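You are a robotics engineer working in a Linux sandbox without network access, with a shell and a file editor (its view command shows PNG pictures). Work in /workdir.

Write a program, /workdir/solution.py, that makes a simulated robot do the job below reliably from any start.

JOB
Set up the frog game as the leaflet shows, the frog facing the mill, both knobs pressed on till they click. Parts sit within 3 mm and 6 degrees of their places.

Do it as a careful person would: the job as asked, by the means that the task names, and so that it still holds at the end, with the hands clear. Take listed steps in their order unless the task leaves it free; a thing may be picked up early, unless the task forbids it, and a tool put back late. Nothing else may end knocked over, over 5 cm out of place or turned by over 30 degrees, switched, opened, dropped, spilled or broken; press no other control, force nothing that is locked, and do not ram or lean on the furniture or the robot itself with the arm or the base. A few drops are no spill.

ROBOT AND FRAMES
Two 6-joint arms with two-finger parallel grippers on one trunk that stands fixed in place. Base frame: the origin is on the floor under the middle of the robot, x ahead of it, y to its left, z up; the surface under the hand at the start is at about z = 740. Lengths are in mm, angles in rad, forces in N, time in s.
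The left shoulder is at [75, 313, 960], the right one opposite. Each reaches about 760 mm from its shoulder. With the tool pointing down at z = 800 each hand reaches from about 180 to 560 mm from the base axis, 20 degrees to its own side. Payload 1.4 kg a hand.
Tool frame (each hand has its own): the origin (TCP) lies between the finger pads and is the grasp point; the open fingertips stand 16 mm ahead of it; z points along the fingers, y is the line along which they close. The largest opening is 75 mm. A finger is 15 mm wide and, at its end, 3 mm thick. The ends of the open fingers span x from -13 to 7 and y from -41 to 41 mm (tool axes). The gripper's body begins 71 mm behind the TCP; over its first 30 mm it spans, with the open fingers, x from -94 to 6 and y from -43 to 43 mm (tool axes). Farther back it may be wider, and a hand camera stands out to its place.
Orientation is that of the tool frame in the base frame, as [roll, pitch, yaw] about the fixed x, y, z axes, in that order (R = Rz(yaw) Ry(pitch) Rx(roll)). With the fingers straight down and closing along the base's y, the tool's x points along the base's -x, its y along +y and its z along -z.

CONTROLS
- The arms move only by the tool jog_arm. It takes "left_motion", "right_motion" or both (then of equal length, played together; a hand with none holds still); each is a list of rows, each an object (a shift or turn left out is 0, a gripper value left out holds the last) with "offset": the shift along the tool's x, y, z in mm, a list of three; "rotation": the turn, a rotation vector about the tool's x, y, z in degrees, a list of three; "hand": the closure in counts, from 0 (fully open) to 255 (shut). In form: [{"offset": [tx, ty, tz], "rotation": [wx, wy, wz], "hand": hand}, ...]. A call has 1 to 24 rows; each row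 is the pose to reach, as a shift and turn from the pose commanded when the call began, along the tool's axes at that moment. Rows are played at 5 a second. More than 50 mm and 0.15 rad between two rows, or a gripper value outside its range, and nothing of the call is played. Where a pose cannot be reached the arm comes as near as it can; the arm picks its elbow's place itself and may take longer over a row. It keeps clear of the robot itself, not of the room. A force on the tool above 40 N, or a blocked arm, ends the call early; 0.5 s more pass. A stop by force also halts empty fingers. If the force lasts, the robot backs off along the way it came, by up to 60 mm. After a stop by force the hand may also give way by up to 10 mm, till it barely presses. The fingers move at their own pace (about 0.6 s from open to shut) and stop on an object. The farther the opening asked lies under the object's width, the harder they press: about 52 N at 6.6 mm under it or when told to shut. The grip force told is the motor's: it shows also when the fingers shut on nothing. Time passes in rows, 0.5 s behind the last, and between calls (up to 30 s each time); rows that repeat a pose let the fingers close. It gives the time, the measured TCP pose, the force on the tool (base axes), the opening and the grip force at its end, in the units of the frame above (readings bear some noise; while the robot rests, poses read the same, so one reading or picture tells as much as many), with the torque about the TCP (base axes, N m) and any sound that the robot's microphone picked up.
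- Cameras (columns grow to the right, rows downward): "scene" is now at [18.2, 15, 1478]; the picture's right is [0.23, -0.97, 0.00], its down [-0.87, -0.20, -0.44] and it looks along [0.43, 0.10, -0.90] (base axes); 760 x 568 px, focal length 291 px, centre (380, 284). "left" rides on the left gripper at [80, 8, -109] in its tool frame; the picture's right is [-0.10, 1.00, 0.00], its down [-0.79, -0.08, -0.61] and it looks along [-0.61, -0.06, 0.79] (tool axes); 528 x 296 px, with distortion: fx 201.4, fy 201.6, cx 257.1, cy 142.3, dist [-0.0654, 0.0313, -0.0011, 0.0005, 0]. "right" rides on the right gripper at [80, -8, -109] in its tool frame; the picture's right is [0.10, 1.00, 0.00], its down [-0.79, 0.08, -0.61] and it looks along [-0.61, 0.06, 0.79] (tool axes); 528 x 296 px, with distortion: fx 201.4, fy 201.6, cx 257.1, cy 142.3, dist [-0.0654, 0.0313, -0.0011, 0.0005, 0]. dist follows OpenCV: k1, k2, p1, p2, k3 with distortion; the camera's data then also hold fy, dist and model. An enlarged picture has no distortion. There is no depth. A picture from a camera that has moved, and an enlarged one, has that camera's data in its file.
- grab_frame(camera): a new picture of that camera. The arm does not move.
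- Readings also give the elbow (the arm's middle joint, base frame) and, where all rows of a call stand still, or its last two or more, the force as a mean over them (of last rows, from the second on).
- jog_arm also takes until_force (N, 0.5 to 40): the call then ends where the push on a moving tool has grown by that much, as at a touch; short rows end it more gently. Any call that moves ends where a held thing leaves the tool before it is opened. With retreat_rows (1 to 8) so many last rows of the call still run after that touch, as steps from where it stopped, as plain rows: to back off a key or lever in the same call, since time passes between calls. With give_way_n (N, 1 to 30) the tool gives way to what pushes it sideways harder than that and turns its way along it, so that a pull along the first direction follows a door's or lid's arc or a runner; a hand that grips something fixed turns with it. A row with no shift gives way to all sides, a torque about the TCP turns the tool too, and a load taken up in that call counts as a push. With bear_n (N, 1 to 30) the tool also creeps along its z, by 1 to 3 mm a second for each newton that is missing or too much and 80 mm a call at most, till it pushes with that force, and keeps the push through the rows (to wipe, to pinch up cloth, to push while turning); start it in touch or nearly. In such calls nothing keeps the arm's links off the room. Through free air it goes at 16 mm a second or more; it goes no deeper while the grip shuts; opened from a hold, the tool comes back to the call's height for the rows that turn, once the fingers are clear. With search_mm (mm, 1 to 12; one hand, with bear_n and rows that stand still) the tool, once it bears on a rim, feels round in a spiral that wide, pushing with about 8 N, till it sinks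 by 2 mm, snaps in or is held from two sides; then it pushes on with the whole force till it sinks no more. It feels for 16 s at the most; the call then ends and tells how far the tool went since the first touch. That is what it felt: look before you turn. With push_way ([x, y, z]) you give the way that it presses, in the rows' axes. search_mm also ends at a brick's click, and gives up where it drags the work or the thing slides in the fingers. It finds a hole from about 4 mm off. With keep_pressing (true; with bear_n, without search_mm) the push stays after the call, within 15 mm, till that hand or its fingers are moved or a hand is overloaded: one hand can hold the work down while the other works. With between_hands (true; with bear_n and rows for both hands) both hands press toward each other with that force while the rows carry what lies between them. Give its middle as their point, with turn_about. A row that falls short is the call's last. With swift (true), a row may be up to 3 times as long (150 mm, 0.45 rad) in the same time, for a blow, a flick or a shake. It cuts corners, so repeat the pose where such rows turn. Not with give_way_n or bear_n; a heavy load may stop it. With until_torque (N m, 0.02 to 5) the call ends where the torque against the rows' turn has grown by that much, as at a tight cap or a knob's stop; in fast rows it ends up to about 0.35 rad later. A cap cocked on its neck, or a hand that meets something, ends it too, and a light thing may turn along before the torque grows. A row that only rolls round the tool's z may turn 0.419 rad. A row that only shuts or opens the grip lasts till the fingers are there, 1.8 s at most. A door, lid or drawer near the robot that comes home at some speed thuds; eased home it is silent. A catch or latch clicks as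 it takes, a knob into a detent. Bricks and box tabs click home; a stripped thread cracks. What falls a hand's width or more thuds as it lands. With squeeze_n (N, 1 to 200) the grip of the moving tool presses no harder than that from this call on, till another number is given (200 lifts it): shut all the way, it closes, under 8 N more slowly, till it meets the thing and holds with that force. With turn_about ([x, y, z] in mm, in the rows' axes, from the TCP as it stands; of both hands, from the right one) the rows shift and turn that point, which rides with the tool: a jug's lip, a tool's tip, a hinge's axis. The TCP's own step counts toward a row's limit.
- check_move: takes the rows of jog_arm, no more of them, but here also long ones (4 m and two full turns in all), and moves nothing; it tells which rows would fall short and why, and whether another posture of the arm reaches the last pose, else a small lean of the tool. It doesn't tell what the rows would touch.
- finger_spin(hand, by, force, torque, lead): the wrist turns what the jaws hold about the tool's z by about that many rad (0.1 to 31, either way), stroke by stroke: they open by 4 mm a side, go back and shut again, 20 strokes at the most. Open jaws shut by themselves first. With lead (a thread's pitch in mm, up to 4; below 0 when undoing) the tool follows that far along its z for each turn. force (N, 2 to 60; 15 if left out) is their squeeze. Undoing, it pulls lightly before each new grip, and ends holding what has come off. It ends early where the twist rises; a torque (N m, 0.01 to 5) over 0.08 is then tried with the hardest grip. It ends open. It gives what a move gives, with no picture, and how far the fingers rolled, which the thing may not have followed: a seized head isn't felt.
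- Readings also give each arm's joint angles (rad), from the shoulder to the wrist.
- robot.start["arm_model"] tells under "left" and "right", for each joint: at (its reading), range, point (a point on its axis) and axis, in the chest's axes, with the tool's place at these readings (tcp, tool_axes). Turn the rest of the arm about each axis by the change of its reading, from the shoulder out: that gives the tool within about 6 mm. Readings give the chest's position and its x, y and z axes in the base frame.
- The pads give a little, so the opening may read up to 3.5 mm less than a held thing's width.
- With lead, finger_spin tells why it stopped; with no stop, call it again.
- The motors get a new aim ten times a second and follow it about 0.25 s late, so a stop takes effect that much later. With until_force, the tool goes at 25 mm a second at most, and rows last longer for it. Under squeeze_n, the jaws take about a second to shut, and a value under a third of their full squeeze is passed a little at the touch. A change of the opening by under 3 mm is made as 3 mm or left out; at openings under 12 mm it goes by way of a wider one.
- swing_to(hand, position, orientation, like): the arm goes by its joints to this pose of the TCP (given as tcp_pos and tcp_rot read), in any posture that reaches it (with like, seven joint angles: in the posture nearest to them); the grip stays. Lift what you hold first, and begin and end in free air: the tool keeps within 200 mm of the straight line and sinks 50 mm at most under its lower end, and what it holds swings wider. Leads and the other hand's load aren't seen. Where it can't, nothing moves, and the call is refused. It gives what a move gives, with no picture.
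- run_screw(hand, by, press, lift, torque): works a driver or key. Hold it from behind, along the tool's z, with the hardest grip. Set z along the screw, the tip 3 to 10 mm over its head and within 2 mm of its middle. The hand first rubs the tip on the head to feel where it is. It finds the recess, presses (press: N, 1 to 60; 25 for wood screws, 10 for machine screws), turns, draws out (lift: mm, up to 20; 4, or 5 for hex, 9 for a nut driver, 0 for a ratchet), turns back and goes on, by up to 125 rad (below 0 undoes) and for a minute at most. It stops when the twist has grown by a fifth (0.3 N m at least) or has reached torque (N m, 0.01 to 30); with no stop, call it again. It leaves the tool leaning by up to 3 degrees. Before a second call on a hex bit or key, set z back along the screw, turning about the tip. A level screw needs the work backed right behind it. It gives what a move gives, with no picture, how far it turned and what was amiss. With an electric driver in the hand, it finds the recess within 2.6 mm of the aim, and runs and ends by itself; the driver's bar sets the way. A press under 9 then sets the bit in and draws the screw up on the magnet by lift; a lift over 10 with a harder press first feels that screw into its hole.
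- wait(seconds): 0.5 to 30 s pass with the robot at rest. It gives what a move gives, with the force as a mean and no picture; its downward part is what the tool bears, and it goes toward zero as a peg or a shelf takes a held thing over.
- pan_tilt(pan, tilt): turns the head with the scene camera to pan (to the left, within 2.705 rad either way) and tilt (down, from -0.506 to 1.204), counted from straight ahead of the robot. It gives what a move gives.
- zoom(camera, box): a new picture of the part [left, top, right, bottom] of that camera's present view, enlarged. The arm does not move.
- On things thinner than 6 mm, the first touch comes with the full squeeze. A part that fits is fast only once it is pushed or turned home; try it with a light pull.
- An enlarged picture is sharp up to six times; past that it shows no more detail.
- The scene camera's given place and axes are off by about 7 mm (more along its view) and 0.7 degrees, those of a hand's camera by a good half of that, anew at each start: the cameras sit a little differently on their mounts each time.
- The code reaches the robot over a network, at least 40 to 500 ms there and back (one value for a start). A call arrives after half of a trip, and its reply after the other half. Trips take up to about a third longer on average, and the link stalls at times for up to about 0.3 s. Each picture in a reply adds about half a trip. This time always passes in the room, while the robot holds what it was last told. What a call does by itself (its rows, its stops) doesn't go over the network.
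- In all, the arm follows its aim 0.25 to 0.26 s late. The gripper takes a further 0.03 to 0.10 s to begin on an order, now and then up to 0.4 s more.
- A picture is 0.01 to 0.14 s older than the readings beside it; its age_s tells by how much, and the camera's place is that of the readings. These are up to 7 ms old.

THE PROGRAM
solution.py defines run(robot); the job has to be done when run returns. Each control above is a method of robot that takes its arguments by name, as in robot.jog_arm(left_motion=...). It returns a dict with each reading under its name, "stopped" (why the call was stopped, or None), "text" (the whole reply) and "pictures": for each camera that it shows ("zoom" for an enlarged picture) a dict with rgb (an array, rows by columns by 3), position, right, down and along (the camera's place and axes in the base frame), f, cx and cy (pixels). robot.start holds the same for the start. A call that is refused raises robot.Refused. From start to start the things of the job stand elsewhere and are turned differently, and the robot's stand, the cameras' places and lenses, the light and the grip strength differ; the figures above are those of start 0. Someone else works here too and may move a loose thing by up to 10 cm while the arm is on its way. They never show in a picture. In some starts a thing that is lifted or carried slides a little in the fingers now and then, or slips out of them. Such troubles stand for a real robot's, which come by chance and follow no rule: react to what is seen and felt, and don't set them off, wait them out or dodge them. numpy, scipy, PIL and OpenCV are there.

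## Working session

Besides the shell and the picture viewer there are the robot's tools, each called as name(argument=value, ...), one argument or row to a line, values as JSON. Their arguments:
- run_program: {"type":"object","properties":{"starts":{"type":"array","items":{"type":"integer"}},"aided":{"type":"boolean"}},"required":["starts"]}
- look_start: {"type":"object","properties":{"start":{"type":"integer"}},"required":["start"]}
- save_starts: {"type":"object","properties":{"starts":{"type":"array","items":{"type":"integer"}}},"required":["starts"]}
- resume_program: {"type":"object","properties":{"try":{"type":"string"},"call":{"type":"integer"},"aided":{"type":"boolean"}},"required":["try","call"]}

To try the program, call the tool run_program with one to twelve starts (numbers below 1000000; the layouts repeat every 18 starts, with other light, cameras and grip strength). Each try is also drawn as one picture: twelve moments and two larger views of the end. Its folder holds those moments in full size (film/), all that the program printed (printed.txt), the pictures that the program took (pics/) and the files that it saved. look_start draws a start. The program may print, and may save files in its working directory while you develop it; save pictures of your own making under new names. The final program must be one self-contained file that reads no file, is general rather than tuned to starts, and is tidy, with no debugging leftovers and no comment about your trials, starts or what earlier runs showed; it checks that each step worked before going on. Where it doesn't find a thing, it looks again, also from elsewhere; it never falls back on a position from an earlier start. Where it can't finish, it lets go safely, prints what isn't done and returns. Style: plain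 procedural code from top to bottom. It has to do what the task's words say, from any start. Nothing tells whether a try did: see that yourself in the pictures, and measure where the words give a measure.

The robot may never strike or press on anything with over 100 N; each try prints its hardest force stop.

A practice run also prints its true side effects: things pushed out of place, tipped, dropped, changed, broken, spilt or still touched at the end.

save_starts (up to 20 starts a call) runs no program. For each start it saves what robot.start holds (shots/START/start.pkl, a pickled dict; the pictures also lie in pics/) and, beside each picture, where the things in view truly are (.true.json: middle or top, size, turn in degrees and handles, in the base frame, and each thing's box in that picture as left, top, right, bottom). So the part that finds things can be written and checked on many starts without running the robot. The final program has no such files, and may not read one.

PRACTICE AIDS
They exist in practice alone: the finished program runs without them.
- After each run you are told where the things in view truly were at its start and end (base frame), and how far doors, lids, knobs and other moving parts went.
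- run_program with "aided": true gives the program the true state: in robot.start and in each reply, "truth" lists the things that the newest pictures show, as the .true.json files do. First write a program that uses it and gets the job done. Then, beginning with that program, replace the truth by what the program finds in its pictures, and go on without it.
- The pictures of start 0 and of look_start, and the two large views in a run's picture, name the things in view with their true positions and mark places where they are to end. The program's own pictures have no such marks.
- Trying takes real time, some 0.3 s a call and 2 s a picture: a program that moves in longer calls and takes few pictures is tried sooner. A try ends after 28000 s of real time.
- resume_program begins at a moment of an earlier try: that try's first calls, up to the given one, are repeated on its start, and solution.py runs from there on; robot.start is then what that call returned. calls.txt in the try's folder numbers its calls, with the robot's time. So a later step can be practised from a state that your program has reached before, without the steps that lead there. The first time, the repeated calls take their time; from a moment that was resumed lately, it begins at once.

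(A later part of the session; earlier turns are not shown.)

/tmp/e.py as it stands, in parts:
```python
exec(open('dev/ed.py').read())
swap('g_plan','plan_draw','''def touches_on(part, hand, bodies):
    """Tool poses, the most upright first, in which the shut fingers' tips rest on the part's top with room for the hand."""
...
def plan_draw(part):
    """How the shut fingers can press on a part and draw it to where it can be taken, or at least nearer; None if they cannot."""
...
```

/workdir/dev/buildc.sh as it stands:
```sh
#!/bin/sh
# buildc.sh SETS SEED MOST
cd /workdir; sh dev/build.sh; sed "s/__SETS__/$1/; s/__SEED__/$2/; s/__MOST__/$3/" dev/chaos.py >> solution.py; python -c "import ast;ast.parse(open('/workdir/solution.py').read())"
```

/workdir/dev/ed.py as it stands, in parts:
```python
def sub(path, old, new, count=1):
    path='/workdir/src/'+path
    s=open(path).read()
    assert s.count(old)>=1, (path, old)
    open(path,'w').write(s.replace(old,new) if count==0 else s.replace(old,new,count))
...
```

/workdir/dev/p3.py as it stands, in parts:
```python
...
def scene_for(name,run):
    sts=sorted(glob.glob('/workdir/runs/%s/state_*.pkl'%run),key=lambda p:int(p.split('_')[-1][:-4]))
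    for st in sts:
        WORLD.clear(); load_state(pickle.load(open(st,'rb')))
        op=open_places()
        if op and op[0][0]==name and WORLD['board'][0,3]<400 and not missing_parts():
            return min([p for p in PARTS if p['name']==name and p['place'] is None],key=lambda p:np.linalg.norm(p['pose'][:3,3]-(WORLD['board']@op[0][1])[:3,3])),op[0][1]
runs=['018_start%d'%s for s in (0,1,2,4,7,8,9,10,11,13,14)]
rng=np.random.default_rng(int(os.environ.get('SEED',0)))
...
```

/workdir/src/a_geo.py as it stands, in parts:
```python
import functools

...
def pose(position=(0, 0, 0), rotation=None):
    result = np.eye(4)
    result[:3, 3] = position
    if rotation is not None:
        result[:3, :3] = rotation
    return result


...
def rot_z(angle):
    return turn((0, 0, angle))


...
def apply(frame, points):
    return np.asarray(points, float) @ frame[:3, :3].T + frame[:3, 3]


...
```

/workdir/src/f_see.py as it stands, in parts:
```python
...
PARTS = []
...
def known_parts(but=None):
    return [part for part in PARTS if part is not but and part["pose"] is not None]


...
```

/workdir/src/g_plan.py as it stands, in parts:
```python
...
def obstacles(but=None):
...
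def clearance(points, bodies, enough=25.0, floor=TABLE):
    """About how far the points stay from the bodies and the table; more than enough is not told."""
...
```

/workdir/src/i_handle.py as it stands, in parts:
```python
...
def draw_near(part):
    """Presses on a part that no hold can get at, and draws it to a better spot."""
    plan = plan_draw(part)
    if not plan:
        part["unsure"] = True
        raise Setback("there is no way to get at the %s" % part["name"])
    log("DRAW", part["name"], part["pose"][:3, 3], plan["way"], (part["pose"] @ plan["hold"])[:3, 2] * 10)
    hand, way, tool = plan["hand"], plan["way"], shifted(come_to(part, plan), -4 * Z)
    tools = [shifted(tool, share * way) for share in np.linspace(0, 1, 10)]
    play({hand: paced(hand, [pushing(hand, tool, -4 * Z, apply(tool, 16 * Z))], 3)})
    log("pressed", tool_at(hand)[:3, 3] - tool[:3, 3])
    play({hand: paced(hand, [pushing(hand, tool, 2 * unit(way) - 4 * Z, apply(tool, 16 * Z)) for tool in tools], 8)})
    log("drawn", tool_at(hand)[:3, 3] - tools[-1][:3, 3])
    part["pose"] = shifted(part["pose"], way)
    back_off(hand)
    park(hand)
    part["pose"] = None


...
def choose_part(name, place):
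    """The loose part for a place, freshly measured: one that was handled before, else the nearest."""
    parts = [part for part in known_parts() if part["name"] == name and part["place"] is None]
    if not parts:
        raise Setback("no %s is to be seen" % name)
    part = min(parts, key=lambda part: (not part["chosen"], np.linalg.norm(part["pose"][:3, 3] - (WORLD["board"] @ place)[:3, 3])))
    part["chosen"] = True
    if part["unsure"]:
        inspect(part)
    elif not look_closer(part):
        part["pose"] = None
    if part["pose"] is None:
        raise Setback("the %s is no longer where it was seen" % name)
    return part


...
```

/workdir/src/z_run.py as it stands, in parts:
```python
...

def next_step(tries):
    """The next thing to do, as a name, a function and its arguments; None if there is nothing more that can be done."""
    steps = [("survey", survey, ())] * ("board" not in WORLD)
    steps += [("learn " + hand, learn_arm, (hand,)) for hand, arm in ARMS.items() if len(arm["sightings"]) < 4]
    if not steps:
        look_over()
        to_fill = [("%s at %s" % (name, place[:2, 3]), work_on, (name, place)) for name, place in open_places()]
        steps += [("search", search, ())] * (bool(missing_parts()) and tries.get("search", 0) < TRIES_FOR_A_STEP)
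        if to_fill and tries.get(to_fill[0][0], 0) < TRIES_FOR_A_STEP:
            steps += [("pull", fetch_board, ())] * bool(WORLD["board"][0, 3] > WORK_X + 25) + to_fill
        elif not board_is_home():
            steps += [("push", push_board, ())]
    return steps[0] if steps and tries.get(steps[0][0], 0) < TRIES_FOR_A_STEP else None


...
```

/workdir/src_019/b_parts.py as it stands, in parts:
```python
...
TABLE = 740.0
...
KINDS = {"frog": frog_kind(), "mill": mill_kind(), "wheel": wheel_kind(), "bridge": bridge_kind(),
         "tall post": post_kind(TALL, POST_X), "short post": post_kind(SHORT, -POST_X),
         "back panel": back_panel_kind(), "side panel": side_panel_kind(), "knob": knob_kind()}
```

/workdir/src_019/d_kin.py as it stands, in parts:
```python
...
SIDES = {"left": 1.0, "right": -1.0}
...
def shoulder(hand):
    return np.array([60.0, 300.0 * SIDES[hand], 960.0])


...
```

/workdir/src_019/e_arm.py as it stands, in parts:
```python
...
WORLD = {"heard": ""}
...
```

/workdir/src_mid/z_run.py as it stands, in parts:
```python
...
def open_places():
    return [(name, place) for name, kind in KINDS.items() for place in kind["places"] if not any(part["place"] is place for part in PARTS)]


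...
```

```bash
cd /workdir; sed -i "s/swap('g_plan',/swap('g_plan.py',/" /tmp/e.py; python /tmp/e.py; sed -i 's/^import functools$/import functools\nimport itertools/' src/a_geo.py; (SEED=0 timeout 550 python dev/p3.py 20 "tall post" > /tmp/o0 &) ; SEED=1 timeout 550 python dev/p3.py 20 "tall post"; sleep 5; cat /tmp/o0
```

```text
tall post rests [[0.0, 0.0, 1.0], [1.0, 0.0, 0.0]] 52s ok 13/18
    r1 310 F16 | r1 376 m14 F5 | r1 402 F8 | r1 450 F10 | r1 509 F9 | r1 510 m12 F4 | r1 515 F8 | r1 530 F12 | r1 541 F13 | r1 632 m18 F7 | r1 637 m19 F8 | r1 640 d(1s) d(1s) d(1s) d(1s) d(1s) d(1s) | r1 644 X | r1 666 d(1s) m12 F7 | r1 676 d(2s) d(0s) m10 F7 | r1 688 X | r1 695 d(1s) d(1s) d(1s) X | r1 748 X
```

```bash
cd /workdir; cat /tmp/o0; cat > dev/p6.py <<'E'
exec(open('/workdir/dev/p3.py').read().split("for name in sys.argv")[0])
name='tall post'; ims=[]
def top(part,extra=[]):
    im=np.full((330,420,3),255,np.uint8); P=lambda p:np.int32(np.c_[(640-p[:,1])*0.6,(880-p[:,0])*0.6])
    for sh,fr in obstacles(part)+[(part['kind']['hull'],part['pose'])]:
        c=apply(fr,sh['corners']); h=c[:,2].max()-740
        cv2.polylines(im,[cv2.convexHull(P(c))],True,(0,0,255) if fr is part['pose'] else (0,int(min(200,h*2)),0),1)
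    for e in extra: cv2.circle(im,tuple(P(e[None])[0].tolist()),2,(255,0,0),-1)
    return im
for n in range(20):
    got=scene_for(name,runs[n%len(runs)])
    if not got: continue
    part,place=got; rests=part['kind']['rests']; k=1+n%(len(rests)-1)
    home=part['pose'][:3,3].copy(); bodies=obstacles(part)
    for _ in range(200):
        f=pose(np.r_[home[:2]+rng.normal(size=2)*50,TABLE],rot_z(rng.uniform(-3.14,3.14)))@rests[k]
        if clearance(apply(f,part['kind']['points']),bodies,25,0)>8: break
    part['pose']=f; m=apply(f,part['kind']['hull']['middle']); dist=min(np.linalg.norm((m-shoulder(h))[:2]) for h in SIDES)
    if 638<dist<740:
        t=touches_on(part,'left',bodies); d=plan_draw(part)
        print(n,int(dist),len(t),d and d['way'].round())
        ims.append(top(part,[x[:3,3] for x in t]))
while len(ims)%3: ims.append(ims[0]*0)
cv2.imwrite('dev/m.png',np.vstack([np.hstack(ims[i:i+3]) for i in range(0,len(ims),3)]))
E
SEED=1 python dev/p6.py
```

```text
tall post rests [[0.0, 0.0, 1.0], [1.0, 0.0, 0.0]] 66s ok 15/18
    r1 470 m12 F5 | r1 478 m14 F4 | r1 493 m13 F4 | r1 496 F16 | r1 510 m12 F4 | r1 577 m16 F8 | r1 586 m11 F8 | r1 598 m13 F8 | r1 632 F15 | r1 633 m17 F7 | r1 652 d(1s) m11 F7 | r1 669 X | r1 673 d(1s) d(1s) F8 | r1 674 d(1s) d(1s) m15 F8 | r1 679 X | r1 705 X | r1 751 d(1s) d(1s) d(0s) F14 | r1 768 d(1s) d(1s) d(1s) d(0s) m9 F7
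1 644 3 None
3 676 42 [ -31. -106.    0.]
5 695 6 [  0. -40.   0.]
13 640 60 [13. 38.  0.]
14 666 60 [-133.   70.    0.]
16 688 0 None
```

View /workdir/dev/m.png

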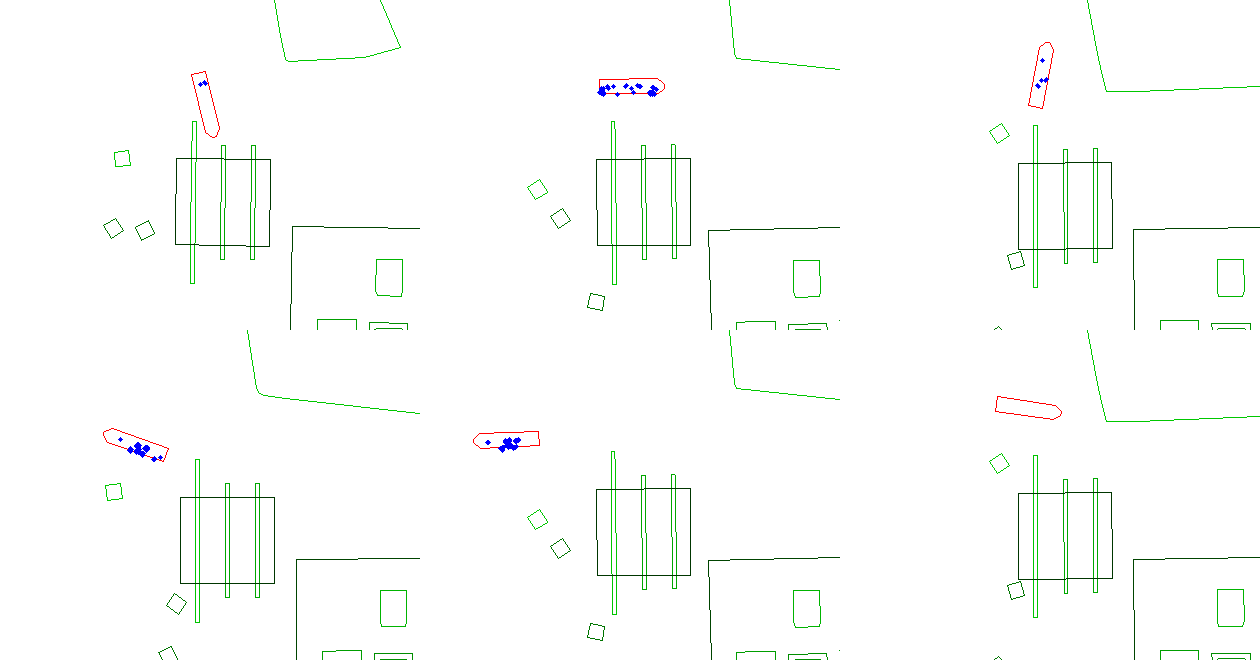

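```bash
cd /workdir; cat src/f_see.py
```

```text
# ---------------------------------------------------------------- seeing

AREA = box((180, 830), (-670, 670), (TABLE, TABLE + 60))
SHARPEST_ZOOM = 6.0
PARTS = []


def bodies_of(part, frame=None):
    return [(shape, part["pose"] if frame is None else frame) for shape in part["kind"]["shapes"]]


def corners_of(part):
    return apply(part["pose"], part["kind"]["hull"]["corners"])


def known_parts(but=None):
    return [part for part in PARTS if part is not but and part["pose"] is not None]


def furniture():
    return [(shape, WORLD[name]) for name, shape in (("board", BOARD), ("rack", RACK)) if name in WORLD]


def arm_bodies(hand, joints, opening):
    tool = tool_at(hand, joints)
    return fingers_at(tool, opening) + [(HAND_BODY, tool), (HAND_CAMERAS[hand], tool)] + links_at(hand, joints + ARMS[hand]["errors"][:6])


def is_landmark(part):
    return part["place"] is not None and part["name"] in ("mill", "tall post", "short post")


def landmarks():
    """The board and those parts on it whose edges help to tell where a camera is."""
    return [(BOARD, WORLD["board"])] + [body for part in PARTS if is_landmark(part) for body in bodies_of(part)]


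def in_the_way(view, but=None):
    """All known bodies that may hide a part from this view; without a part, those that may hide the landmarks."""
    bodies = [body for part in known_parts(but) if but is not None or not is_landmark(part) for body in bodies_of(part)]
    bodies += furniture()[1 if but is None else 0:]
    bodies += [body for hand, arm in ARMS.items() for body in arm_bodies(hand, arm["joints"], arm["opening"])]
    return [body for body in bodies if body[0] is not HAND_CAMERAS.get(view["camera"])]


def enlarged(camera, whole, points, margin):
    """An enlarged view of the points and a margin (mm) around them, or of all that the camera sees; whole is its plain view."""
    size = whole["size"]
    middle, half = size / 2, size / 2
    if points is not None:
        pixels, depths = project(whole, points)
        middle = (pixels.max(axis=0) + pixels.min(axis=0)) / 2
        needed = np.ptp(pixels, axis=0) / 2 + margin * whole["f"] / max(depths.mean(), 50)
        half = size * np.clip((needed / size).max(), 0.5 / SHARPEST_ZOOM, 0.5)
        middle = np.clip(middle, half, size - half)
    reply = WORLD["robot"].zoom(camera=camera, box=[int(round(edge)) for edge in np.r_[middle - half, middle + half]])
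    return dict(view_of(reply["pictures"]["zoom"], WORLD["gains"][camera]), camera=camera)


def scene_view(points, margin=20):
    view = enlarged("scene", WORLD["overview"], AREA if points is None else points, margin)
    view["pose"] = WORLD["scene error"] @ view["pose"]
    return view


def camera_at(hand, joints, errors, torques):
    """The tool's pose as its camera would have it, if that sat on its mount as told."""
    return erring_tool(hand, joints, errors, torques) @ motion(errors[16:], LENS)


def hand_camera(hand):
    arm = ARMS[hand]
    return camera_at(hand, arm["joints"], arm["errors"], gravity_torques(hand, arm["joints"])) @ arm["mount"]["pose"]


def hand_view(hand, points=None, margin=18):
    arm = ARMS[hand]
    view = enlarged(hand, dict(arm["mount"], pose=hand_camera(hand)), points, margin)
    note_joints(hand, view["pose"] @ inverse(arm["mount"]["pose"]))
    view["pose"] = hand_camera(hand)
    return view


def watchers_views(points):
    return [hand_view(hand, points) for hand, arm in ARMS.items() if arm["watching"]]


def grey_gains(view):
    """The gains that make the table look grey in this view."""
    spots = box(np.linspace(200, 720, 27), np.linspace(-640, 640, 65), [TABLE])
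    colours = sample(view["rgb"], project(view, spots[in_picture(view, spots)])[0])
    if len(colours) < 50:
        return np.ones(3)
    grey = np.median(colours, axis=0)
    return grey.mean() / grey


def set_errors(hand, errors):
    ARMS[hand].update({"errors": errors, "from foot": inverse(motion(errors[10:16], shoulder(hand)))})


def sight_board(hand):
    """Learns the arm's errors from its camera's view of the board; returns whether the board was made out."""
    arm, view = ARMS[hand], hand_view(hand)
    joints, errors = arm["joints"], arm["errors"]
    torques = gravity_torques(hand, joints)
    expected = camera_at(hand, joints, errors, torques)
    rates = np.column_stack([twist_between(expected, camera_at(hand, joints, errors + step, torques)) * 100
                             for step in np.diag(ERROR_SIZE / 100)])
    unexplained = spread_of(0.5, 0.12) ** 2
    doubt = rates @ (arm["doubt"] / np.outer(ERROR_SIZE, ERROR_SIZE)) @ rates.T + unexplained
    spread = np.linalg.cholesky(doubt) * (1.3 if len(arm["sightings"]) < 2 else 2.5)
    twist, scatter, share, _ = fit(view, landmarks(), in_the_way(view), spread, expected[:3, 3])
    shift = motion(twist, expected[:3, 3])
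    keep_picture("sight", view, [(s, shift @ f) for s, f in landmarks()], in_the_way(view))
    log("sight", hand, share, twist_between(expected, inverse(shift) @ expected) * [1, 1, 1, 57, 57, 57], np.sqrt(np.diag(scatter)[:3]))
    if share < 0.5:
        return False
    arm["sightings"].append((joints, torques, inverse(shift) @ expected, scatter, rates))
    # The newest sighting counts most, so that the errors are right where the arm now is.
    weights = [np.linalg.inv(seen[3] + unexplained * (0.1 if seen is arm["sightings"][-1] else 1)) for seen in arm["sightings"]]
    knowledge = np.eye(len(errors)) + sum(seen[4].T @ weight @ seen[4] for seen, weight in zip(arm["sightings"], weights))
    for _ in range(3):
        pull = sum(seen[4].T @ weight @ twist_between(camera_at(hand, seen[0], errors, seen[1]), seen[2])
                   for seen, weight in zip(arm["sightings"], weights))
        errors = errors + ERROR_SIZE * np.linalg.solve(knowledge, pull - (errors - ERROR_MEAN) / ERROR_SIZE)
    arm["doubt"] = np.linalg.inv(knowledge) * np.outer(ERROR_SIZE, ERROR_SIZE)
    set_errors(hand, errors)
    return True


def evidence(view, colour, but=None):
    """Per pixel, how much it speaks for a yet unknown thing of this colour."""
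    value = likeness(view, colour) - 0.4
    bodies = in_the_way(view, but or {})
    value = np.where(silhouette(view, bodies) > 0, np.maximum(value, -0.04), value)
    alike = silhouette(view, [body for body in bodies if body[0]["colour"] == colour or (colour == "brown" and body[0] is RACK)])
    if colour == "brown":
        top = {"pieces": [BOARD["corners"][BOARD["corners"][:, 2] == 0]]}
        alike |= silhouette(view, [(BOARD, WORLD["board"])]) - silhouette(view, [(top, WORLD["board"])]) == 1
        alike |= silhouette(view, [(BOARD["holes"], WORLD["board"])])
    if "leaflet" in WORLD:
        alike |= silhouette(view, [({"pieces": [WORLD["leaflet"]["corners"] * (1, 1, 0)]}, pose(TABLE * Z))])
    return np.where(cv2.dilate(alike, np.ones((3, 3), np.uint8)) > 0, -0.04, value).astype(np.float32)


def level_under(point):
    if "board" in WORLD and (np.abs(apply(inverse(WORLD["board"]), point)[:2]) < BOARD_HALF).all():
        return WORLD["board"][2, 3]
    return TABLE


def guesses(view, value, shape, stances):
    """Where the shape, in one of its stances on a level, covers most of the evidence: (score, pose), the best first."""
    spots = on_level(view, np.dstack(np.meshgrid(*map(np.arange, view["size"]))), AREA[:, 2].mean())
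    value = np.where(((spots > AREA.min(axis=0) - 20) & (spots < AREA.max(axis=0) + 20)).all(axis=2), value, np.minimum(value, 0))
    _, _, blobs, middles = cv2.connectedComponentsWithStats(cv2.dilate((value > 0.1).astype(np.uint8), np.ones((3, 3), np.uint8)))
    found = []
    for index in [k for k in np.argsort(-blobs[:, 4]) if k and blobs[k, 4] > 40][:7]:
        for stance in stances:
            height = apply(stance, shape["middle"])[2]
            spot = on_level(view, middles[index], TABLE + height)
            spot = on_level(view, middles[index], level_under(spot) + height)
            frame = shifted(stance, spot - apply(stance, shape["middle"]))
            nearer = shifted(frame, 10 * unit((view["pose"][:3, 3] - spot) * (1, 1, 0)))
            pixels = project(view, np.vstack([apply(place, shape["corners"]) for place in (frame, nearer)]))[0]
            corner, size = np.floor(pixels.min(axis=0)), np.ceil(np.ptp(pixels, axis=0)).astype(int) + 2
            window = np.maximum(blobs[index, 2:4], size) + size // 2 + 4
            start = np.round(blobs[index, :2] + (blobs[index, 2:4] - window) / 2)
            patch = cv2.getRectSubPix(value, tuple(int(n) for n in window), tuple(start + (window - 1) / 2))
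            inside, before = (silhouette(view, [(shape, place)], corner, size).astype(np.float32) for place in (frame, nearer))
            # Of two like things in line, the nearer is wholly seen, so evidence just before a guess counts against it.
            scores = (cv2.matchTemplate(patch, inside, cv2.TM_CCORR)
                      - cv2.matchTemplate(np.maximum(patch, 0), before * (1 - inside), cv2.TM_CCORR))
            _, score, _, best = cv2.minMaxLoc(scores)
            frame = shifted(frame, on_level(view, middles[index] + start + best - corner, spot[2]) - spot)
            if (np.abs(apply(frame, shape["middle"])) < AREA.max(axis=0) - (20, 10, -100)).all():
                found.append((score, frame))
    return sorted(found, key=lambda guess: -guess[0])


def stances_of(kind, rests):
    stances = []
    for rest in rests:
        for angle in np.radians(np.arange(-180, 180, 15)):
            stance = pose(rotation=rot_z(angle)) @ rest
            if all(np.abs(stance @ twin - other).max() > 0.01 for other in stances for twin in kind["twins"]):
                stances.append(stance)
    return stances


def cover(view, part, frame):
    """The share of the part's visible skin that shows its colour, and the share that is visible."""
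    shape, eye = part["kind"]["shapes"][0], view["pose"][:3, 3]
    points, normals = apply(frame, shape["skin"][:, :3]), shape["skin"][:, 3:] @ frame[:3, :3].T
    points = points[(np.sum(normals * unit(eye - points), axis=1) > 0.35) & ~hidden(points, eye, bodies_of(part, frame))]
    seen = points[in_picture(view, points) & ~hidden(points, eye, in_the_way(view, part), shrink=-1.5)]
    if len(seen) < 5:
        return 0.0, 0.0
    like = cv2.dilate(likeness(view, shape["colour"]), np.ones((3, 3), np.uint8))
    return float(np.mean(sample(like, project(view, seen)[0]) > 0.3)), len(seen) / len(points)


def fit_in_turn(part, frame, views, spread, pivot):
    """Lets each view in turn add what it shows of the part's pose; a view says little about distance and tilt."""
    doubt, shares, counts = spread @ spread.T, [], []
    vague = 0.005 + 0.5 / part["kind"]["hull"]["radius"]
    for view in views:
        ray, aside = pivot - view["pose"][:3, 3], 0.5 * (len(views) > 1)
        error = spread_of((aside, aside, vague * np.linalg.norm(ray)), (50 * vague, 50 * vague, 0.4 * aside), rotation_onto(Z, ray))
        both = doubt + error @ error.T
        twist, scatter, share, count = fit(view, bodies_of(part, frame), in_the_way(view, part), np.linalg.cholesky(both), pivot)
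        coloured, visible = cover(view, part, motion(twist, pivot) @ frame)
        shares.append(share * (min(1.0, coloured / 0.6) if visible else 0.7))
        counts.append(min(count, 150) + 1e-6)
        gain = doubt @ np.linalg.inv(both) * (shares[-1] > 0.3)
        twist, doubt = gain @ twist, doubt - gain @ (both - scatter) @ gain.T
        frame, pivot = motion(twist, pivot) @ frame, pivot + twist[:3]
    DEV["shares"] = {view["camera"][0]: (round(s, 2), int(c)) for view, s, c in zip(views, shares, counts)}
    return frame, np.average(shares, weights=counts)


def fit_part(part, frame, views, spreads, pivot=None):
    """The part's pose in the views and how well it fits there, from 0 to 1; it may be off this frame by ever wider spreads."""
    given = pivot
    pivot = apply(frame, part["kind"]["hull"]["middle"]) if pivot is None else pivot
    best = (frame, -1.0)
    for wider, spread in enumerate(spreads):
        for order in (1, -1)[:len(views)]:
            if best[1] < 0.85 - 0.08 * wider:
                seen, share = fit_in_turn(part, frame, views[::order], spread, pivot)
                if share - 0.04 * wider > best[1]: kept = (wider, DEV["shares"])
                best = max(best, (seen, share - 0.04 * wider), key=lambda result: result[1])
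    record(part, frame, views, spreads, given, best, kept)
    return best


def missing_parts():
    return [part for part in PARTS if part["pose"] is None]


def open_places():
    return [(name, place) for name, kind in KINDS.items() for place in kind["places"] if not any(part["place"] is place for part in PARTS)]


def find_parts(view, manners=("upright", "lying")):
    """Looks in a wide view for the parts whose places are unknown, and checks each find in an enlarged one."""
    for manner in manners:
        for colour in ("green", "red", "blue", "yellow", "brown"):
            dismissed = np.zeros(view["size"][::-1], bool)
            for _ in range(8):
                lost = {part["name"]: part for part in missing_parts() if part["kind"]["colour"] == colour}
                if not lost:
                    break
                value, found = np.where(dismissed, np.float32(-0.04), evidence(view, colour)), []
                for part in lost.values():
                    kind = part["kind"]
                    rests = {"upright": [shifted(kind["rests"][0], SLOT_FLOOR * Z * ("panel" in part["name"]))], "lying": kind["rests"],
                             "leaning": [shifted(rest, 12 * Z) for rest in kind["rests"]]}[manner]
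                    found += [guess + (part,) for guess in guesses(view, value, kind["shapes"][0], stances_of(kind, rests))]
                found = sorted([guess for guess in found if guess[0] > 8], key=lambda guess: -guess[0])
                if not found:
                    break
                if not confirm(view["camera"], found, manner):
                    dismissed |= silhouette(view, bodies_of(found[0][2], found[0][1])) > 0
            if "rack" not in WORLD and colour == "green":
                place_rack()


def confirm(camera, found, manner):
    """Fits the best few guesses at the best one's spot to an enlarged view, and notes the one that fits."""
    best_score, best_frame, best_part = found[0]
    spot, corners = (apply(best_frame, best_part["kind"]["hull"][key]) for key in ("middle", "corners"))
    view = scene_view(corners, 30) if camera == "scene" else hand_view(camera, corners, 30)
    rise, tilt, most = {"upright": (0.5, 0.4, 3), "lying": (0.7, 3, 8), "leaning": (9, 18, 12)}[manner]
    tried, fits = [], []
    for score, frame, part in found:
        kind = part["kind"]
        near = np.linalg.norm(np.cross(apply(frame, kind["hull"]["middle"]) - spot, unit(view["pose"][:3, 3] - spot))) < 35
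        new = all(other is not part or np.linalg.norm(turn_vector(inverse(before) @ frame @ twin)) > 0.35
                  for other, before in tried for twin in kind["twins"])
        if near and new and score > 0.45 * best_score and sum(other is part for other, _ in tried) < most:
            tried.append((part, frame))
            frame, share = fit_part(part, frame, [view], [spread_of((shift, shift, rise), (tilt, tilt, 9)) for shift in (3.5, 9)])
            # A short post also fits a tall one whose foot is hidden, but not the other way round.
            fits.append((share + 0.25 * score / best_score + 0.06 * (part["name"] == "tall post"), share, frame, part))
    _, share, frame, part = max(fits, key=lambda result: result[0])
    log("confirm", camera, manner, part["name"], best_score, frame[:3, 3], np.degrees(heading(frame)), [(f[3]["name"][:5], round(f[1], 2)) for f in fits], truth_of(part, frame))
    if share > 0.55:
        part.update(pose=frame, unsure=manner != "upright" or share < 0.75 and "post" in part["name"])
        if part["name"] == "back panel":
            face_writing(part, view)
    return share > 0.55


def face_writing(part, view):
    """Turns the back panel's pose so that the side with the white writing is its -x side."""
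    near_side = np.sign(apply(inverse(part["pose"]), view["pose"][:3, 3])[0])
    points = apply(part["pose"], box([3 * near_side], np.arange(-110, 110, 2), np.arange(40, 76, 2)))
    points = points[~hidden(points, view["pose"][:3, 3], in_the_way(view, part))]
    palest = sample(view["rgb"], project(view, points)[0]).min(axis=1)
    written = np.mean(palest > 1.5 * np.median(palest) + 0.05)
    log("writing", written, near_side)
    if (written > 0.03) == (near_side > 0):
        part["pose"] = part["pose"] @ pose(rotation=rot_z(np.pi))


def place_rack():
    panels = [part["pose"] for part in known_parts() if "panel" in part["name"]]
    if len(panels) == 3:
        middle = np.mean([frame[:3, 3] for frame in panels], axis=0)
        WORLD["rack"] = pose((middle[0], middle[1], TABLE), rot_z(heading(panels[-1])))


def find_board(view):
    """Fits the board, free in all directions, to enlarged views; returns its pose as the scene camera has it, or None."""
    stances = [pose(BOARD_HEIGHT * Z, rot_z(angle)) for angle in np.radians(np.arange(-30, 31, 6))]
    value = (likeness(view, "pale") - 0.4).astype(np.float32)
    for _, frame in guesses(view, value, BOARD, stances)[:25:4]:
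        close = scene_view(apply(frame, BOARD["corners"]), 30)
        for spread in (spread_of((8, 8, 7), (0.7, 0.7, 3)), spread_of((2, 2, 6), 0.6)):
            twist, _, share, _ = fit(close, [(BOARD, frame)], in_the_way(close), spread, frame[:3, 3])
            frame = motion(twist, frame[:3, 3]) @ frame
        log("board", frame[:3, 3], np.degrees(turn_vector(frame)), share)
        if share > 0.6:
            return frame
    return None


def find_leaflet():
    """Notes the room that the leaflet may take up: all above the large white patch behind the board."""
    view = WORLD["overview"]
    spots = box(WORLD["board"][0, 3] + np.arange(155, 355, 4), np.arange(-520, 520, 4), [TABLE]).reshape(50, -1, 3)
    level = sample(view["rgb"], project(view, spots)[0]).min(axis=2)
    white = (level > 1.17 * np.median(level)).astype(np.uint8)
    _, labels, blobs, _ = cv2.connectedComponentsWithStats(cv2.morphologyEx(white, cv2.MORPH_CLOSE, np.ones((3, 3), np.uint8)))
    if len(blobs) > 1 and blobs[1:, 4].max() > 500:
        outline = spots[labels == 1 + blobs[1:, 4].argmax()][:, :2]
        WORLD["leaflet"] = solid([prism(outline[ConvexHull(outline).vertices], 2, (TABLE, TABLE + 330))], 60)
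        log("leaflet", WORLD["leaflet"]["corners"].min(0), WORLD["leaflet"]["corners"].max(0))


def move_board(frame):
    for part in PARTS:
        if part["place"] is not None:
            part["pose"] = frame @ inverse(WORLD["board"]) @ part["pose"]
    WORLD["board"] = frame


def follow_board(spread=1.5):
    """Notes where the board now lies."""
    frame = WORLD["board"]
    view = scene_view(apply(frame, BOARD["corners"]), 20 + 2 * spread)
    twist, _, share, _ = fit(view, [(BOARD, frame)], in_the_way(view) + landmarks()[1:],
                             spread_of((spread, spread, 0.02), (0.005, 0.005, spread / 3)), frame[:3, 3])
    log("follow board", frame[:3, 3] + twist[:3], np.degrees(heading(frame) + twist[5]), share)
    if share > 0.6:
        move_board(pose(frame[:3, 3] + twist[:3] * (1, 1, 0), rot_z(heading(frame) + twist[5])))
    elif spread < 50:
        follow_board(3.5 * spread)
    else:
        raise Setback("the board was lost from sight")


def look_over():
    """Brings all poses up to date; a part that is not where it was is looked for anew."""
    follow_board()
    view = scene_view(None)
    for part in known_parts():
        coloured, visible = cover(view, part, part["pose"])
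        if visible > 0.3 and coloured < (0.7 if part["place"] is None else 0.4) and not look_closer(part):
            log("lost", part["name"], coloured, visible)
            part.update(pose=None, place=None)
    for part in missing_parts():
        for name, place in open_places():
            if name == part["name"] and part["pose"] is None and cover(view, part, WORLD["board"] @ place)[0] > 0.5:
                part.update(pose=WORLD["board"] @ place, unsure=True)
                look_closer(part)
                part.update(pose=None if part["unsure"] else part["pose"], unsure=part["place"] is None)
    find_parts(view)


def sits_at(part, frame, place):
    misses = [twist_between(WORLD["board"] @ place @ twin, frame) for twin in part["kind"]["twins"]]
    return any(np.linalg.norm(miss[:3] * (1, 1, 0.7)) < 3 and (np.linalg.norm(miss[3:]) < 0.09 or part["name"] == "wheel") for miss in misses)


def mistaken(part, views, share):
    """Whether a loose post fits the views clearly better as one of the other length; if so, it is noted as that."""
    was, name = {key: part[key] for key in ("name", "kind")}, {"tall post": "short post", "short post": "tall post"}.get(part["name"])
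    rivals = [other for other in PARTS if other["name"] == name and other["place"] is None]
    if not rivals or share > 0.87:
        return False
    part.update(name=name, kind=KINDS[name])
    lengthwise = 1 if part["pose"][2, 2] > 0.7 else 25
    frame, other_share = fit_part(part, part["pose"], views, [spread_of((3, 3, lengthwise), (1, 1, 4), part["pose"])])
    if other_share < max(share + 0.06, 0.6):
        part.update(was)
        return False
    log("MISTAKEN", was["name"], share, other_share)
    part.update(pose=frame, place=None, chosen=False, unsure=True, tried=[])
    for rival in rivals:
        rival["pose"] = None
    rivals[0].update(was, chosen=False, tried=[])
    return True


def right_end_up(frame, views):
    """A lying short post's pose, turned so that its top is the end where the grooves' mouths are wider."""
    face = max(KINDS["short post"]["twins"], key=lambda twin: (frame @ twin)[2, 0])
    points = apply(frame @ face, box([12], (4.2, -4.2, 8, -8), (0.7, 5, SHORT - 5, SHORT - 0.7)))
    wider = 0.0
    for view in views:
        shade = np.log(sample(view["rgb"], project(view, points)[0]).sum(axis=1) + 0.05).reshape(2, 2, 4).mean(axis=1)
        wider += (shade[1] - shade[0]) @ (-1, 1, -1, 1)
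        log("mouths", view["camera"], (shade[1] - shade[0]) * 100)
    return frame if wider > 0 else frame @ pose(SHORT * Z, rot_x(np.pi))


def look_closer(part):
    """Measures a resting part's pose in enlarged views, and notes whether it sits in a place; returns whether it is still there."""
    views = watchers_views(corners_of(part)) + [scene_view(corners_of(part), 25)]
    sizes = ((2.5, 0.4, 0.4), (8, 0.4, 0.4)) if len(views) == 1 else ((2, 1.5, 1.5), (5, 6, 7))
    spin = 20 if part["name"] == "wheel" and part["place"] is not None else 0
    frame, share = fit_part(part, part["pose"], views, [spread_of((shift, shift, rise), (tilt, tilt + spin, max(3, tilt)))
                                                        for shift, rise, tilt in sizes])
    if mistaken(part, views, share):
        raise Setback("a post was taken for one of the other length")
    if share < 0.45:
        return part["clicked"] or cover(views[-1], part, part["pose"])[1] < 0.4
    if part["name"] == "short post" and abs(frame[2, 2]) < 0.5 and len(views) > 1:
        frame = right_end_up(frame, views)
    free = [place for place in part["kind"]["places"] if not any(other["place"] is place for other in PARTS if other is not part)]
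    place = next((place for place in free if sits_at(part, frame, place)), None)
    if part["name"] == "knob":
        place = part["place"]
    part.update(pose=frame if place is None else WORLD["board"] @ place, place=place, unsure=False)
    return True
```

```bash
cd /workdir; cat src/h_board.py
```

```text
# ---------------------------------------------------------------- getting ready, and sliding the board

WORK_X = 375.0  # with the board's middle here, the arms reach its back posts
# Poses from which the left hand's camera looks at the board to learn the arm's errors: (x, y, z) from the board, yaw, lean.
LOOKS = [((-200, 175, 150), -2.0, 0.4), ((-140, 255, 170), -1.9, -0.4), ((-270, 45, 100), -1.5, -0.2), ((-200, 45, 110), 0.5, -0.3),
         ((-120, 95, 100), 0.4, 0.9), ((30, 35, 110), -0.3, 0.7), ((50, 245, 170), -1.0, 0.8)]


def get_ready(robot):
    pictures = robot.start["pictures"]
    WORLD.update({"robot": robot, "scene error": np.eye(4), "gains": {name: grey_gains(view_of(pictures[name])) for name in pictures}})
    take_readings(robot.start)
    for hand, arm in ARMS.items():
        view = view_of(pictures[hand])
        arm["mount"] = {"pose": inverse(arm["read"]) @ view["pose"], "f": 0.97 * view["f"], "centre": view["centre"], "size": view["size"]}
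        set_errors(hand, ERROR_MEAN)
        hold_still(hand)
    PARTS[:] = [{"name": name, "kind": kind, "pose": None, "place": None, "unsure": False, "chosen": False, "clicked": False, "tried": []}
                for name, kind in KINDS.items() for _ in kind["places"]]


def survey():
    """Finds the board, which also puts the scene camera's pose right, and the parts."""
    for hand in SIDES:
        park(hand)
    for pan, tilt in ((0.0, 1.03), (0.15, 0.92), (-0.15, 1.12)):
        WORLD["robot"].pan_tilt(pan=pan, tilt=tilt)
        WORLD["overview"] = dict(view_of(WORLD["robot"].grab_frame(camera="scene")["pictures"]["scene"]), camera="scene")
        seen = find_board(scene_view(None))
        if seen is not None:
            WORLD["board"] = WORLD["home"] = pose((seen[0, 3], seen[1, 3], TABLE + BOARD_HEIGHT), rot_z(heading(seen)))
            WORLD["scene error"] = WORLD["board"] @ inverse(seen)
            WORLD["overview"]["pose"] = WORLD["scene error"] @ WORLD["overview"]["pose"]
            find_leaflet()
            find_parts(scene_view(None))
            return
    raise Setback("the board is not to be seen")


def learn_arm(hand):
    """Shows the board to the hand's camera from several sides, to learn how the arm's readings err."""
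    side = SIDES[hand]
    for offset, yaw, lean in LOOKS:
        tool = upright_tool(WORLD["board"][:3, 3] + np.multiply(offset, (1, side, 1)), side * yaw, lean)
        if reach(hand, tool)[1] > 5:
            travel(hand, tool, WIDEST)
            sight_board(hand)
    park(hand)


def slide_board(goal, grips):
    """Slides the board to the goal in strokes; grips holds the tools' poses in the board's frame.

    The wrists are soft, so each arm is told the force it has to bring, which grows while the board lags.
    The board sticks when it is nudged, so all strokes are long ones.
    """
    way = unit(goal[:3, 3] - WORLD["board"][:3, 3])
    forces = dict.fromkeys(SIDES, 3.0)
    for _ in range(12):
        before = WORLD["board"]
        twist = twist_between(before, goal)
        left = twist[:3] @ way
        if left < 5:
            break
        boards = [motion(twist * share, before[:3, 3]) @ before for share in np.linspace(0, 1 / np.ceil(left / 50), 4)]
        aims = {hand: paced(hand, [pushing(hand, board @ grips[hand], forces[hand] * way) for board in boards], 6) for hand in SIDES}
        count = max(map(len, aims.values()))
        play({hand: [rows[(k + 1) * len(rows) // count - 1 if k else 0] for k in range(count)] for hand, rows in aims.items()})
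        gone = np.mean([(tool_at(hand) - before @ grips[hand])[:3, 3] @ way for hand in SIDES])
        move_board(shifted(before, gone * way))
        follow_board(3)
        for hand in SIDES:
            place = (WORLD["board"] @ grips[hand])[:3, 3]
            log("slide", hand, forces[hand], ARMS[hand]["force"], twist_between(WORLD["board"] @ grips[hand], tool_at(hand)) * [1, 1, 1, 57, 57, 57])
            miss = place - tool_at(hand)[:3, 3]
            if np.linalg.norm(miss) > 20:
                raise Setback("the %s hand slipped off the board" % hand)
            if abs(miss[2]) > 4:
                ARMS[hand]["sag"] = ARMS[hand]["sag"] + np.linalg.solve(joint_rates(hand, ARMS[hand]["joints"]), np.r_[miss * Z, ORIGIN])
            forces[hand] += np.clip(0.2 * ((boards[-1] @ grips[hand])[:3, 3] - place) @ way, -3, 3)
    play({hand: paced(hand, [pushing(hand, WORLD["board"] @ grips[hand])], 6) for hand in SIDES})


def reach_for_board(grips, opening, back):
    """Brings both hands down to their grips on the board, this much short of them."""
    for hand in SIDES:
        travel(hand, shifted(WORLD["board"] @ grips[hand], back + 55 * Z), opening)
        sight_board(hand)
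    follow_board()
    for hand in SIDES:
        tool = shifted(WORLD["board"] @ grips[hand], back)
        move(hand, [shifted(tool, 28 * Z)])
        settle(hand, shifted(tool, 28 * Z))
        move(hand, [shifted(tool, 16 * Z)], 8)
        settle(hand, shifted(tool, 16 * Z))
        move(hand, [tool], 6)


def leave_board(back):
    tools = {hand: shifted(tool_at(hand), back) for hand in SIDES}
    play({hand: paced(hand, straight(hand, [tool, shifted(tool, 60 * Z)]), 10) for hand, tool in tools.items()})
    for hand in SIDES:
        park(hand)


def pull_board():
    """Draws the board toward the robot by the front walls of its two front post sockets."""
    grips = {hand: upright_tool((3.7 - BOARD_HALF[0], side * (POST_Y + 4), 0), -side * np.pi / 2, 0.3) @ pose((-2, 0, -6.5))
             for hand, side in SIDES.items()}
    reach_for_board(grips, 22, 0 * X)
    for hand in SIDES:
        set_fingers(hand, 0)
        log("pinch", ARMS[hand]["opening"])
    try:
        if not all(3 < arm["opening"] < 11 for arm in ARMS.values()):
            raise Setback("the fingers missed the board's wall")
        slide_board(shifted(WORLD["home"], (WORK_X - WORLD["home"][0, 3]) * X), grips)
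    finally:
        for hand in SIDES:
            set_fingers(hand, 22)
        leave_board(0 * X)


def board_is_home():
    return np.linalg.norm((WORLD["board"] - WORLD["home"])[:3, 3]) < 20


def push_board():
    """Pushes the board back to where it lay, with shut fingers on its front face."""
    grips = {hand: pose((-BOARD_HALF[0] - 2.5, side * 135, -22), rot_y(-0.22)) @ upright_tool((0, 0, 0), -side * np.pi / 2, 0.15)
             @ pose((-2, 0, -16)) for hand, side in SIDES.items()}
    reach_for_board(grips, 0, -7 * X)
    try:
        slide_board(WORLD["home"], grips)
    finally:
        leave_board(-10 * X)
```

```bash
cd /workdir; cat > /tmp/e.py <<'E'
exec(open('dev/ed.py').read())
sub('h_board.py','''    PARTS[:] = [{"name": name, "kind": kind, "pose": None, "place": None, "unsure": False, "chosen": False, "clicked": False, "tried": []}
                for name, kind in KINDS.items() for _ in kind["places"]]''','''    PARTS[:] = [{"name": name, "kind": kind, "pose": None, "place": None, "unsure": False, "chosen": False, "put off": False,
                 "clicked": False, "tried": []} for name, kind in KINDS.items() for _ in kind["places"]]''')
sub('i_handle.py','''    """The loose part for a place, freshly measured: one that was handled before, else the nearest."""''','''    """The loose part for a place, freshly measured: one that was handled before, else the nearest; last one that was put off."""''')
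sub('i_handle.py','''key=lambda part: (not part["chosen"], np.linalg.norm(part["pose"][:3, 3] - (WORLD["board"] @ place)[:3, 3])))''',
'''key=lambda part: (part["put off"], not part["chosen"], np.linalg.norm((part["pose"] - WORLD["board"] @ place)[:3, 3])))''')
sub('i_handle.py','''    if not plan:
        draw_near(part)
        return
''','''    if not plan:
        if part["put off"]:
            draw_near(part)
        part["put off"] = True
        return
''')
sub('z_run.py','''def next_step(tries):''','''def place_in_line(name):
    """Sorts the parts as the leaflet does. All posts are one step; those that are hard to get at come last in it."""
    at_hand = any(part["name"] == name and part["place"] is None and not part["put off"] for part in known_parts())
    return list(KINDS).index(name.replace("short", "tall")), not at_hand


def next_step(tries):''')
sub('z_run.py','''for name, place in open_places()]
        steps += [("search"''','''
                   for name, place in sorted(open_places(), key=lambda entry: place_in_line(entry[0]))]
        steps += [("search"''')
sub('z_run.py','''work_on, (name, place)) 
''','''work_on, (name, place))
''')
E
python /tmp/e.py; sed -n '/^def next_step/,/^def set_up/p' src/z_run.py; grep -n "put off" dev/rp.py; grep -n "def load_state" -A14 src/y_dev.py dev/rp.py | head -40
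```

```text
def next_step(tries):
    """The next thing to do, as a name, a function and its arguments; None if there is nothing more that can be done."""
    steps = [("survey", survey, ())] * ("board" not in WORLD)
    steps += [("learn " + hand, learn_arm, (hand,)) for hand, arm in ARMS.items() if len(arm["sightings"]) < 4]
    if not steps:
        look_over()
        to_fill = [("%s at %s" % (name, place[:2, 3]), work_on, (name, place))
                   for name, place in sorted(open_places(), key=lambda entry: place_in_line(entry[0]))]
        steps += [("search", search, ())] * (bool(missing_parts()) and tries.get("search", 0) < TRIES_FOR_A_STEP)
        if to_fill and tries.get(to_fill[0][0], 0) < TRIES_FOR_A_STEP:
            steps += [("pull", fetch_board, ())] * bool(WORLD["board"][0, 3] > WORK_X + 25) + to_fill
        elif not board_is_home():
            steps += [("push", push_board, ())]
    return steps[0] if steps and tries.get(steps[0][0], 0) < TRIES_FOR_A_STEP else None


def set_up_game():
src/y_dev.py:54:def load_state(state):
src/y_dev.py-55-    DEV["calls"] = state["calls"]
src/y_dev.py-56-    WORLD.update(state["world"])
src/y_dev.py-57-    PARTS[:] = [dict({"clicked": False}, **part, kind=KINDS[part["name"]]) for part in state["parts"]]
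src/y_dev.py-58-    ARMS.update({hand: dict(arm, part=None if arm["part"] is None else PARTS[arm["part"]]) for hand, arm in state["arms"].items()})
src/y_dev.py-59-    for part in PARTS:
src/y_dev.py-60-        if part["place"] is not None:
src/y_dev.py-61-            part["place"] = next(p for p in part["kind"]["places"] if np.allclose(p, part["place"]))
src/y_dev.py-62-
src/y_dev.py-63-
src/y_dev.py-64-def record(part, frame, views, spreads, given, best, kept):
src/y_dev.py-65-    if DEV["file"] is None or DEV.get("quiet"):
src/y_dev.py-66-        return
src/y_dev.py-67-    who = traceback.extract_stack()[-3].name
src/y_dev.py-68-    if who != "confirm":
```

```bash
cd /workdir; sed -i 's/dict({"clicked": False}, \*\*part/dict({"clicked": False, "put off": False} | part/' src/y_dev.py; sed -n 57p src/y_dev.py; rm -f dev/resume.txt; sh dev/buildc.sh "[['frog','mill','wheel','bridge'],['tall post','short post'],['.tall post','.short post','back panel','side panel','knob']]" 0 8; python -c "
import ast;ast.parse(open('solution.py').read())"; sed -n 1,53p src/y_dev.py
```

```text
    PARTS[:] = [dict({"clicked": False, "put off": False} | part, kind=KINDS[part["name"]]) for part in state["parts"]]
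2457 solution.py

import os, pickle, re, time, traceback
DEV = {"file": None, "t0": time.time(), "calls": 0, "truth": [], "pictures": 0, "time": 0, "records": None}


def log(*items):
    def show(item):
        if isinstance(item, np.ndarray):
            return np.array2string(item, precision=1, suppress_small=True, max_line_width=250)
        if isinstance(item, (list, tuple)):
            return "(" + " ".join(map(show, item)) + ")"
        return "%.2f" % item if isinstance(item, (float, np.floating)) else str(item)
    print("%d" % DEV["calls"], *map(show, items), file=DEV["file"], flush=True)


def keep_picture(name, view, bodies, others):
    if DEV["file"] is None:
        return
    im = np.ascontiguousarray((np.clip(view["rgb"], 0, 1) ** 0.8 * 255).astype(np.uint8)[..., ::-1])
    for k in range(len(bodies)):
        points = seen_edges(view, bodies, k, others, 500)[0]
        for u in project(view, points)[0]:
            cv2.circle(im, (int(u[0] * 16), int(u[1] * 16)), 8, (255, 255, 0), -1, cv2.LINE_AA, 4)
    cv2.imwrite("fit_%03d_%s_%s.jpg" % (view.get("call", DEV["calls"]), view["camera"], name.replace(" ", "")), im, [cv2.IMWRITE_JPEG_QUALITY, 85])


def truth_of(part, frame):
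    names = {"frog": "cast frog", "mill": "mill frame", "wheel": "paddle wheel", "knob": "post knob"}
    middle = apply(frame, part["kind"]["hull"]["middle"])
    things = [t for t in DEV["truth"] if t["name"] == names.get(part["name"], part["name"])]
    boards = [t for t in DEV["truth"] if t["name"] == "game board"]
    if not things:
        return ""
    thing = min(things, key=lambda t: np.linalg.norm(middle - t["centre"]))
    offset = WORLD["board"][:3, 3] - 17 * Z - boards[0]["centre"] if boards else DEV.get("offset", 0)
    DEV["offset"] = offset
    return middle - offset - thing["centre"]


def index_of(part):
    return next((k for k, other in enumerate(PARTS) if other is part), None)


def snapshot(full=False):
    state = {"calls": DEV["calls"], "world": {k: v for k, v in WORLD.items() if k != "robot" and (full or k != "leaflet")},
             "arms": {hand: dict(arm, part=index_of(arm["part"]), sightings=arm["sightings"] if full else [], doubt=arm["doubt"] if full else None)
                      for hand, arm in ARMS.items()},
             "parts": [{k: v for k, v in part.items() if k != "kind"} for part in PARTS]}
    if "overview" in WORLD:
        state["world"]["overview"] = dict(WORLD["overview"], rgb=None, maps={})
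    return state
```

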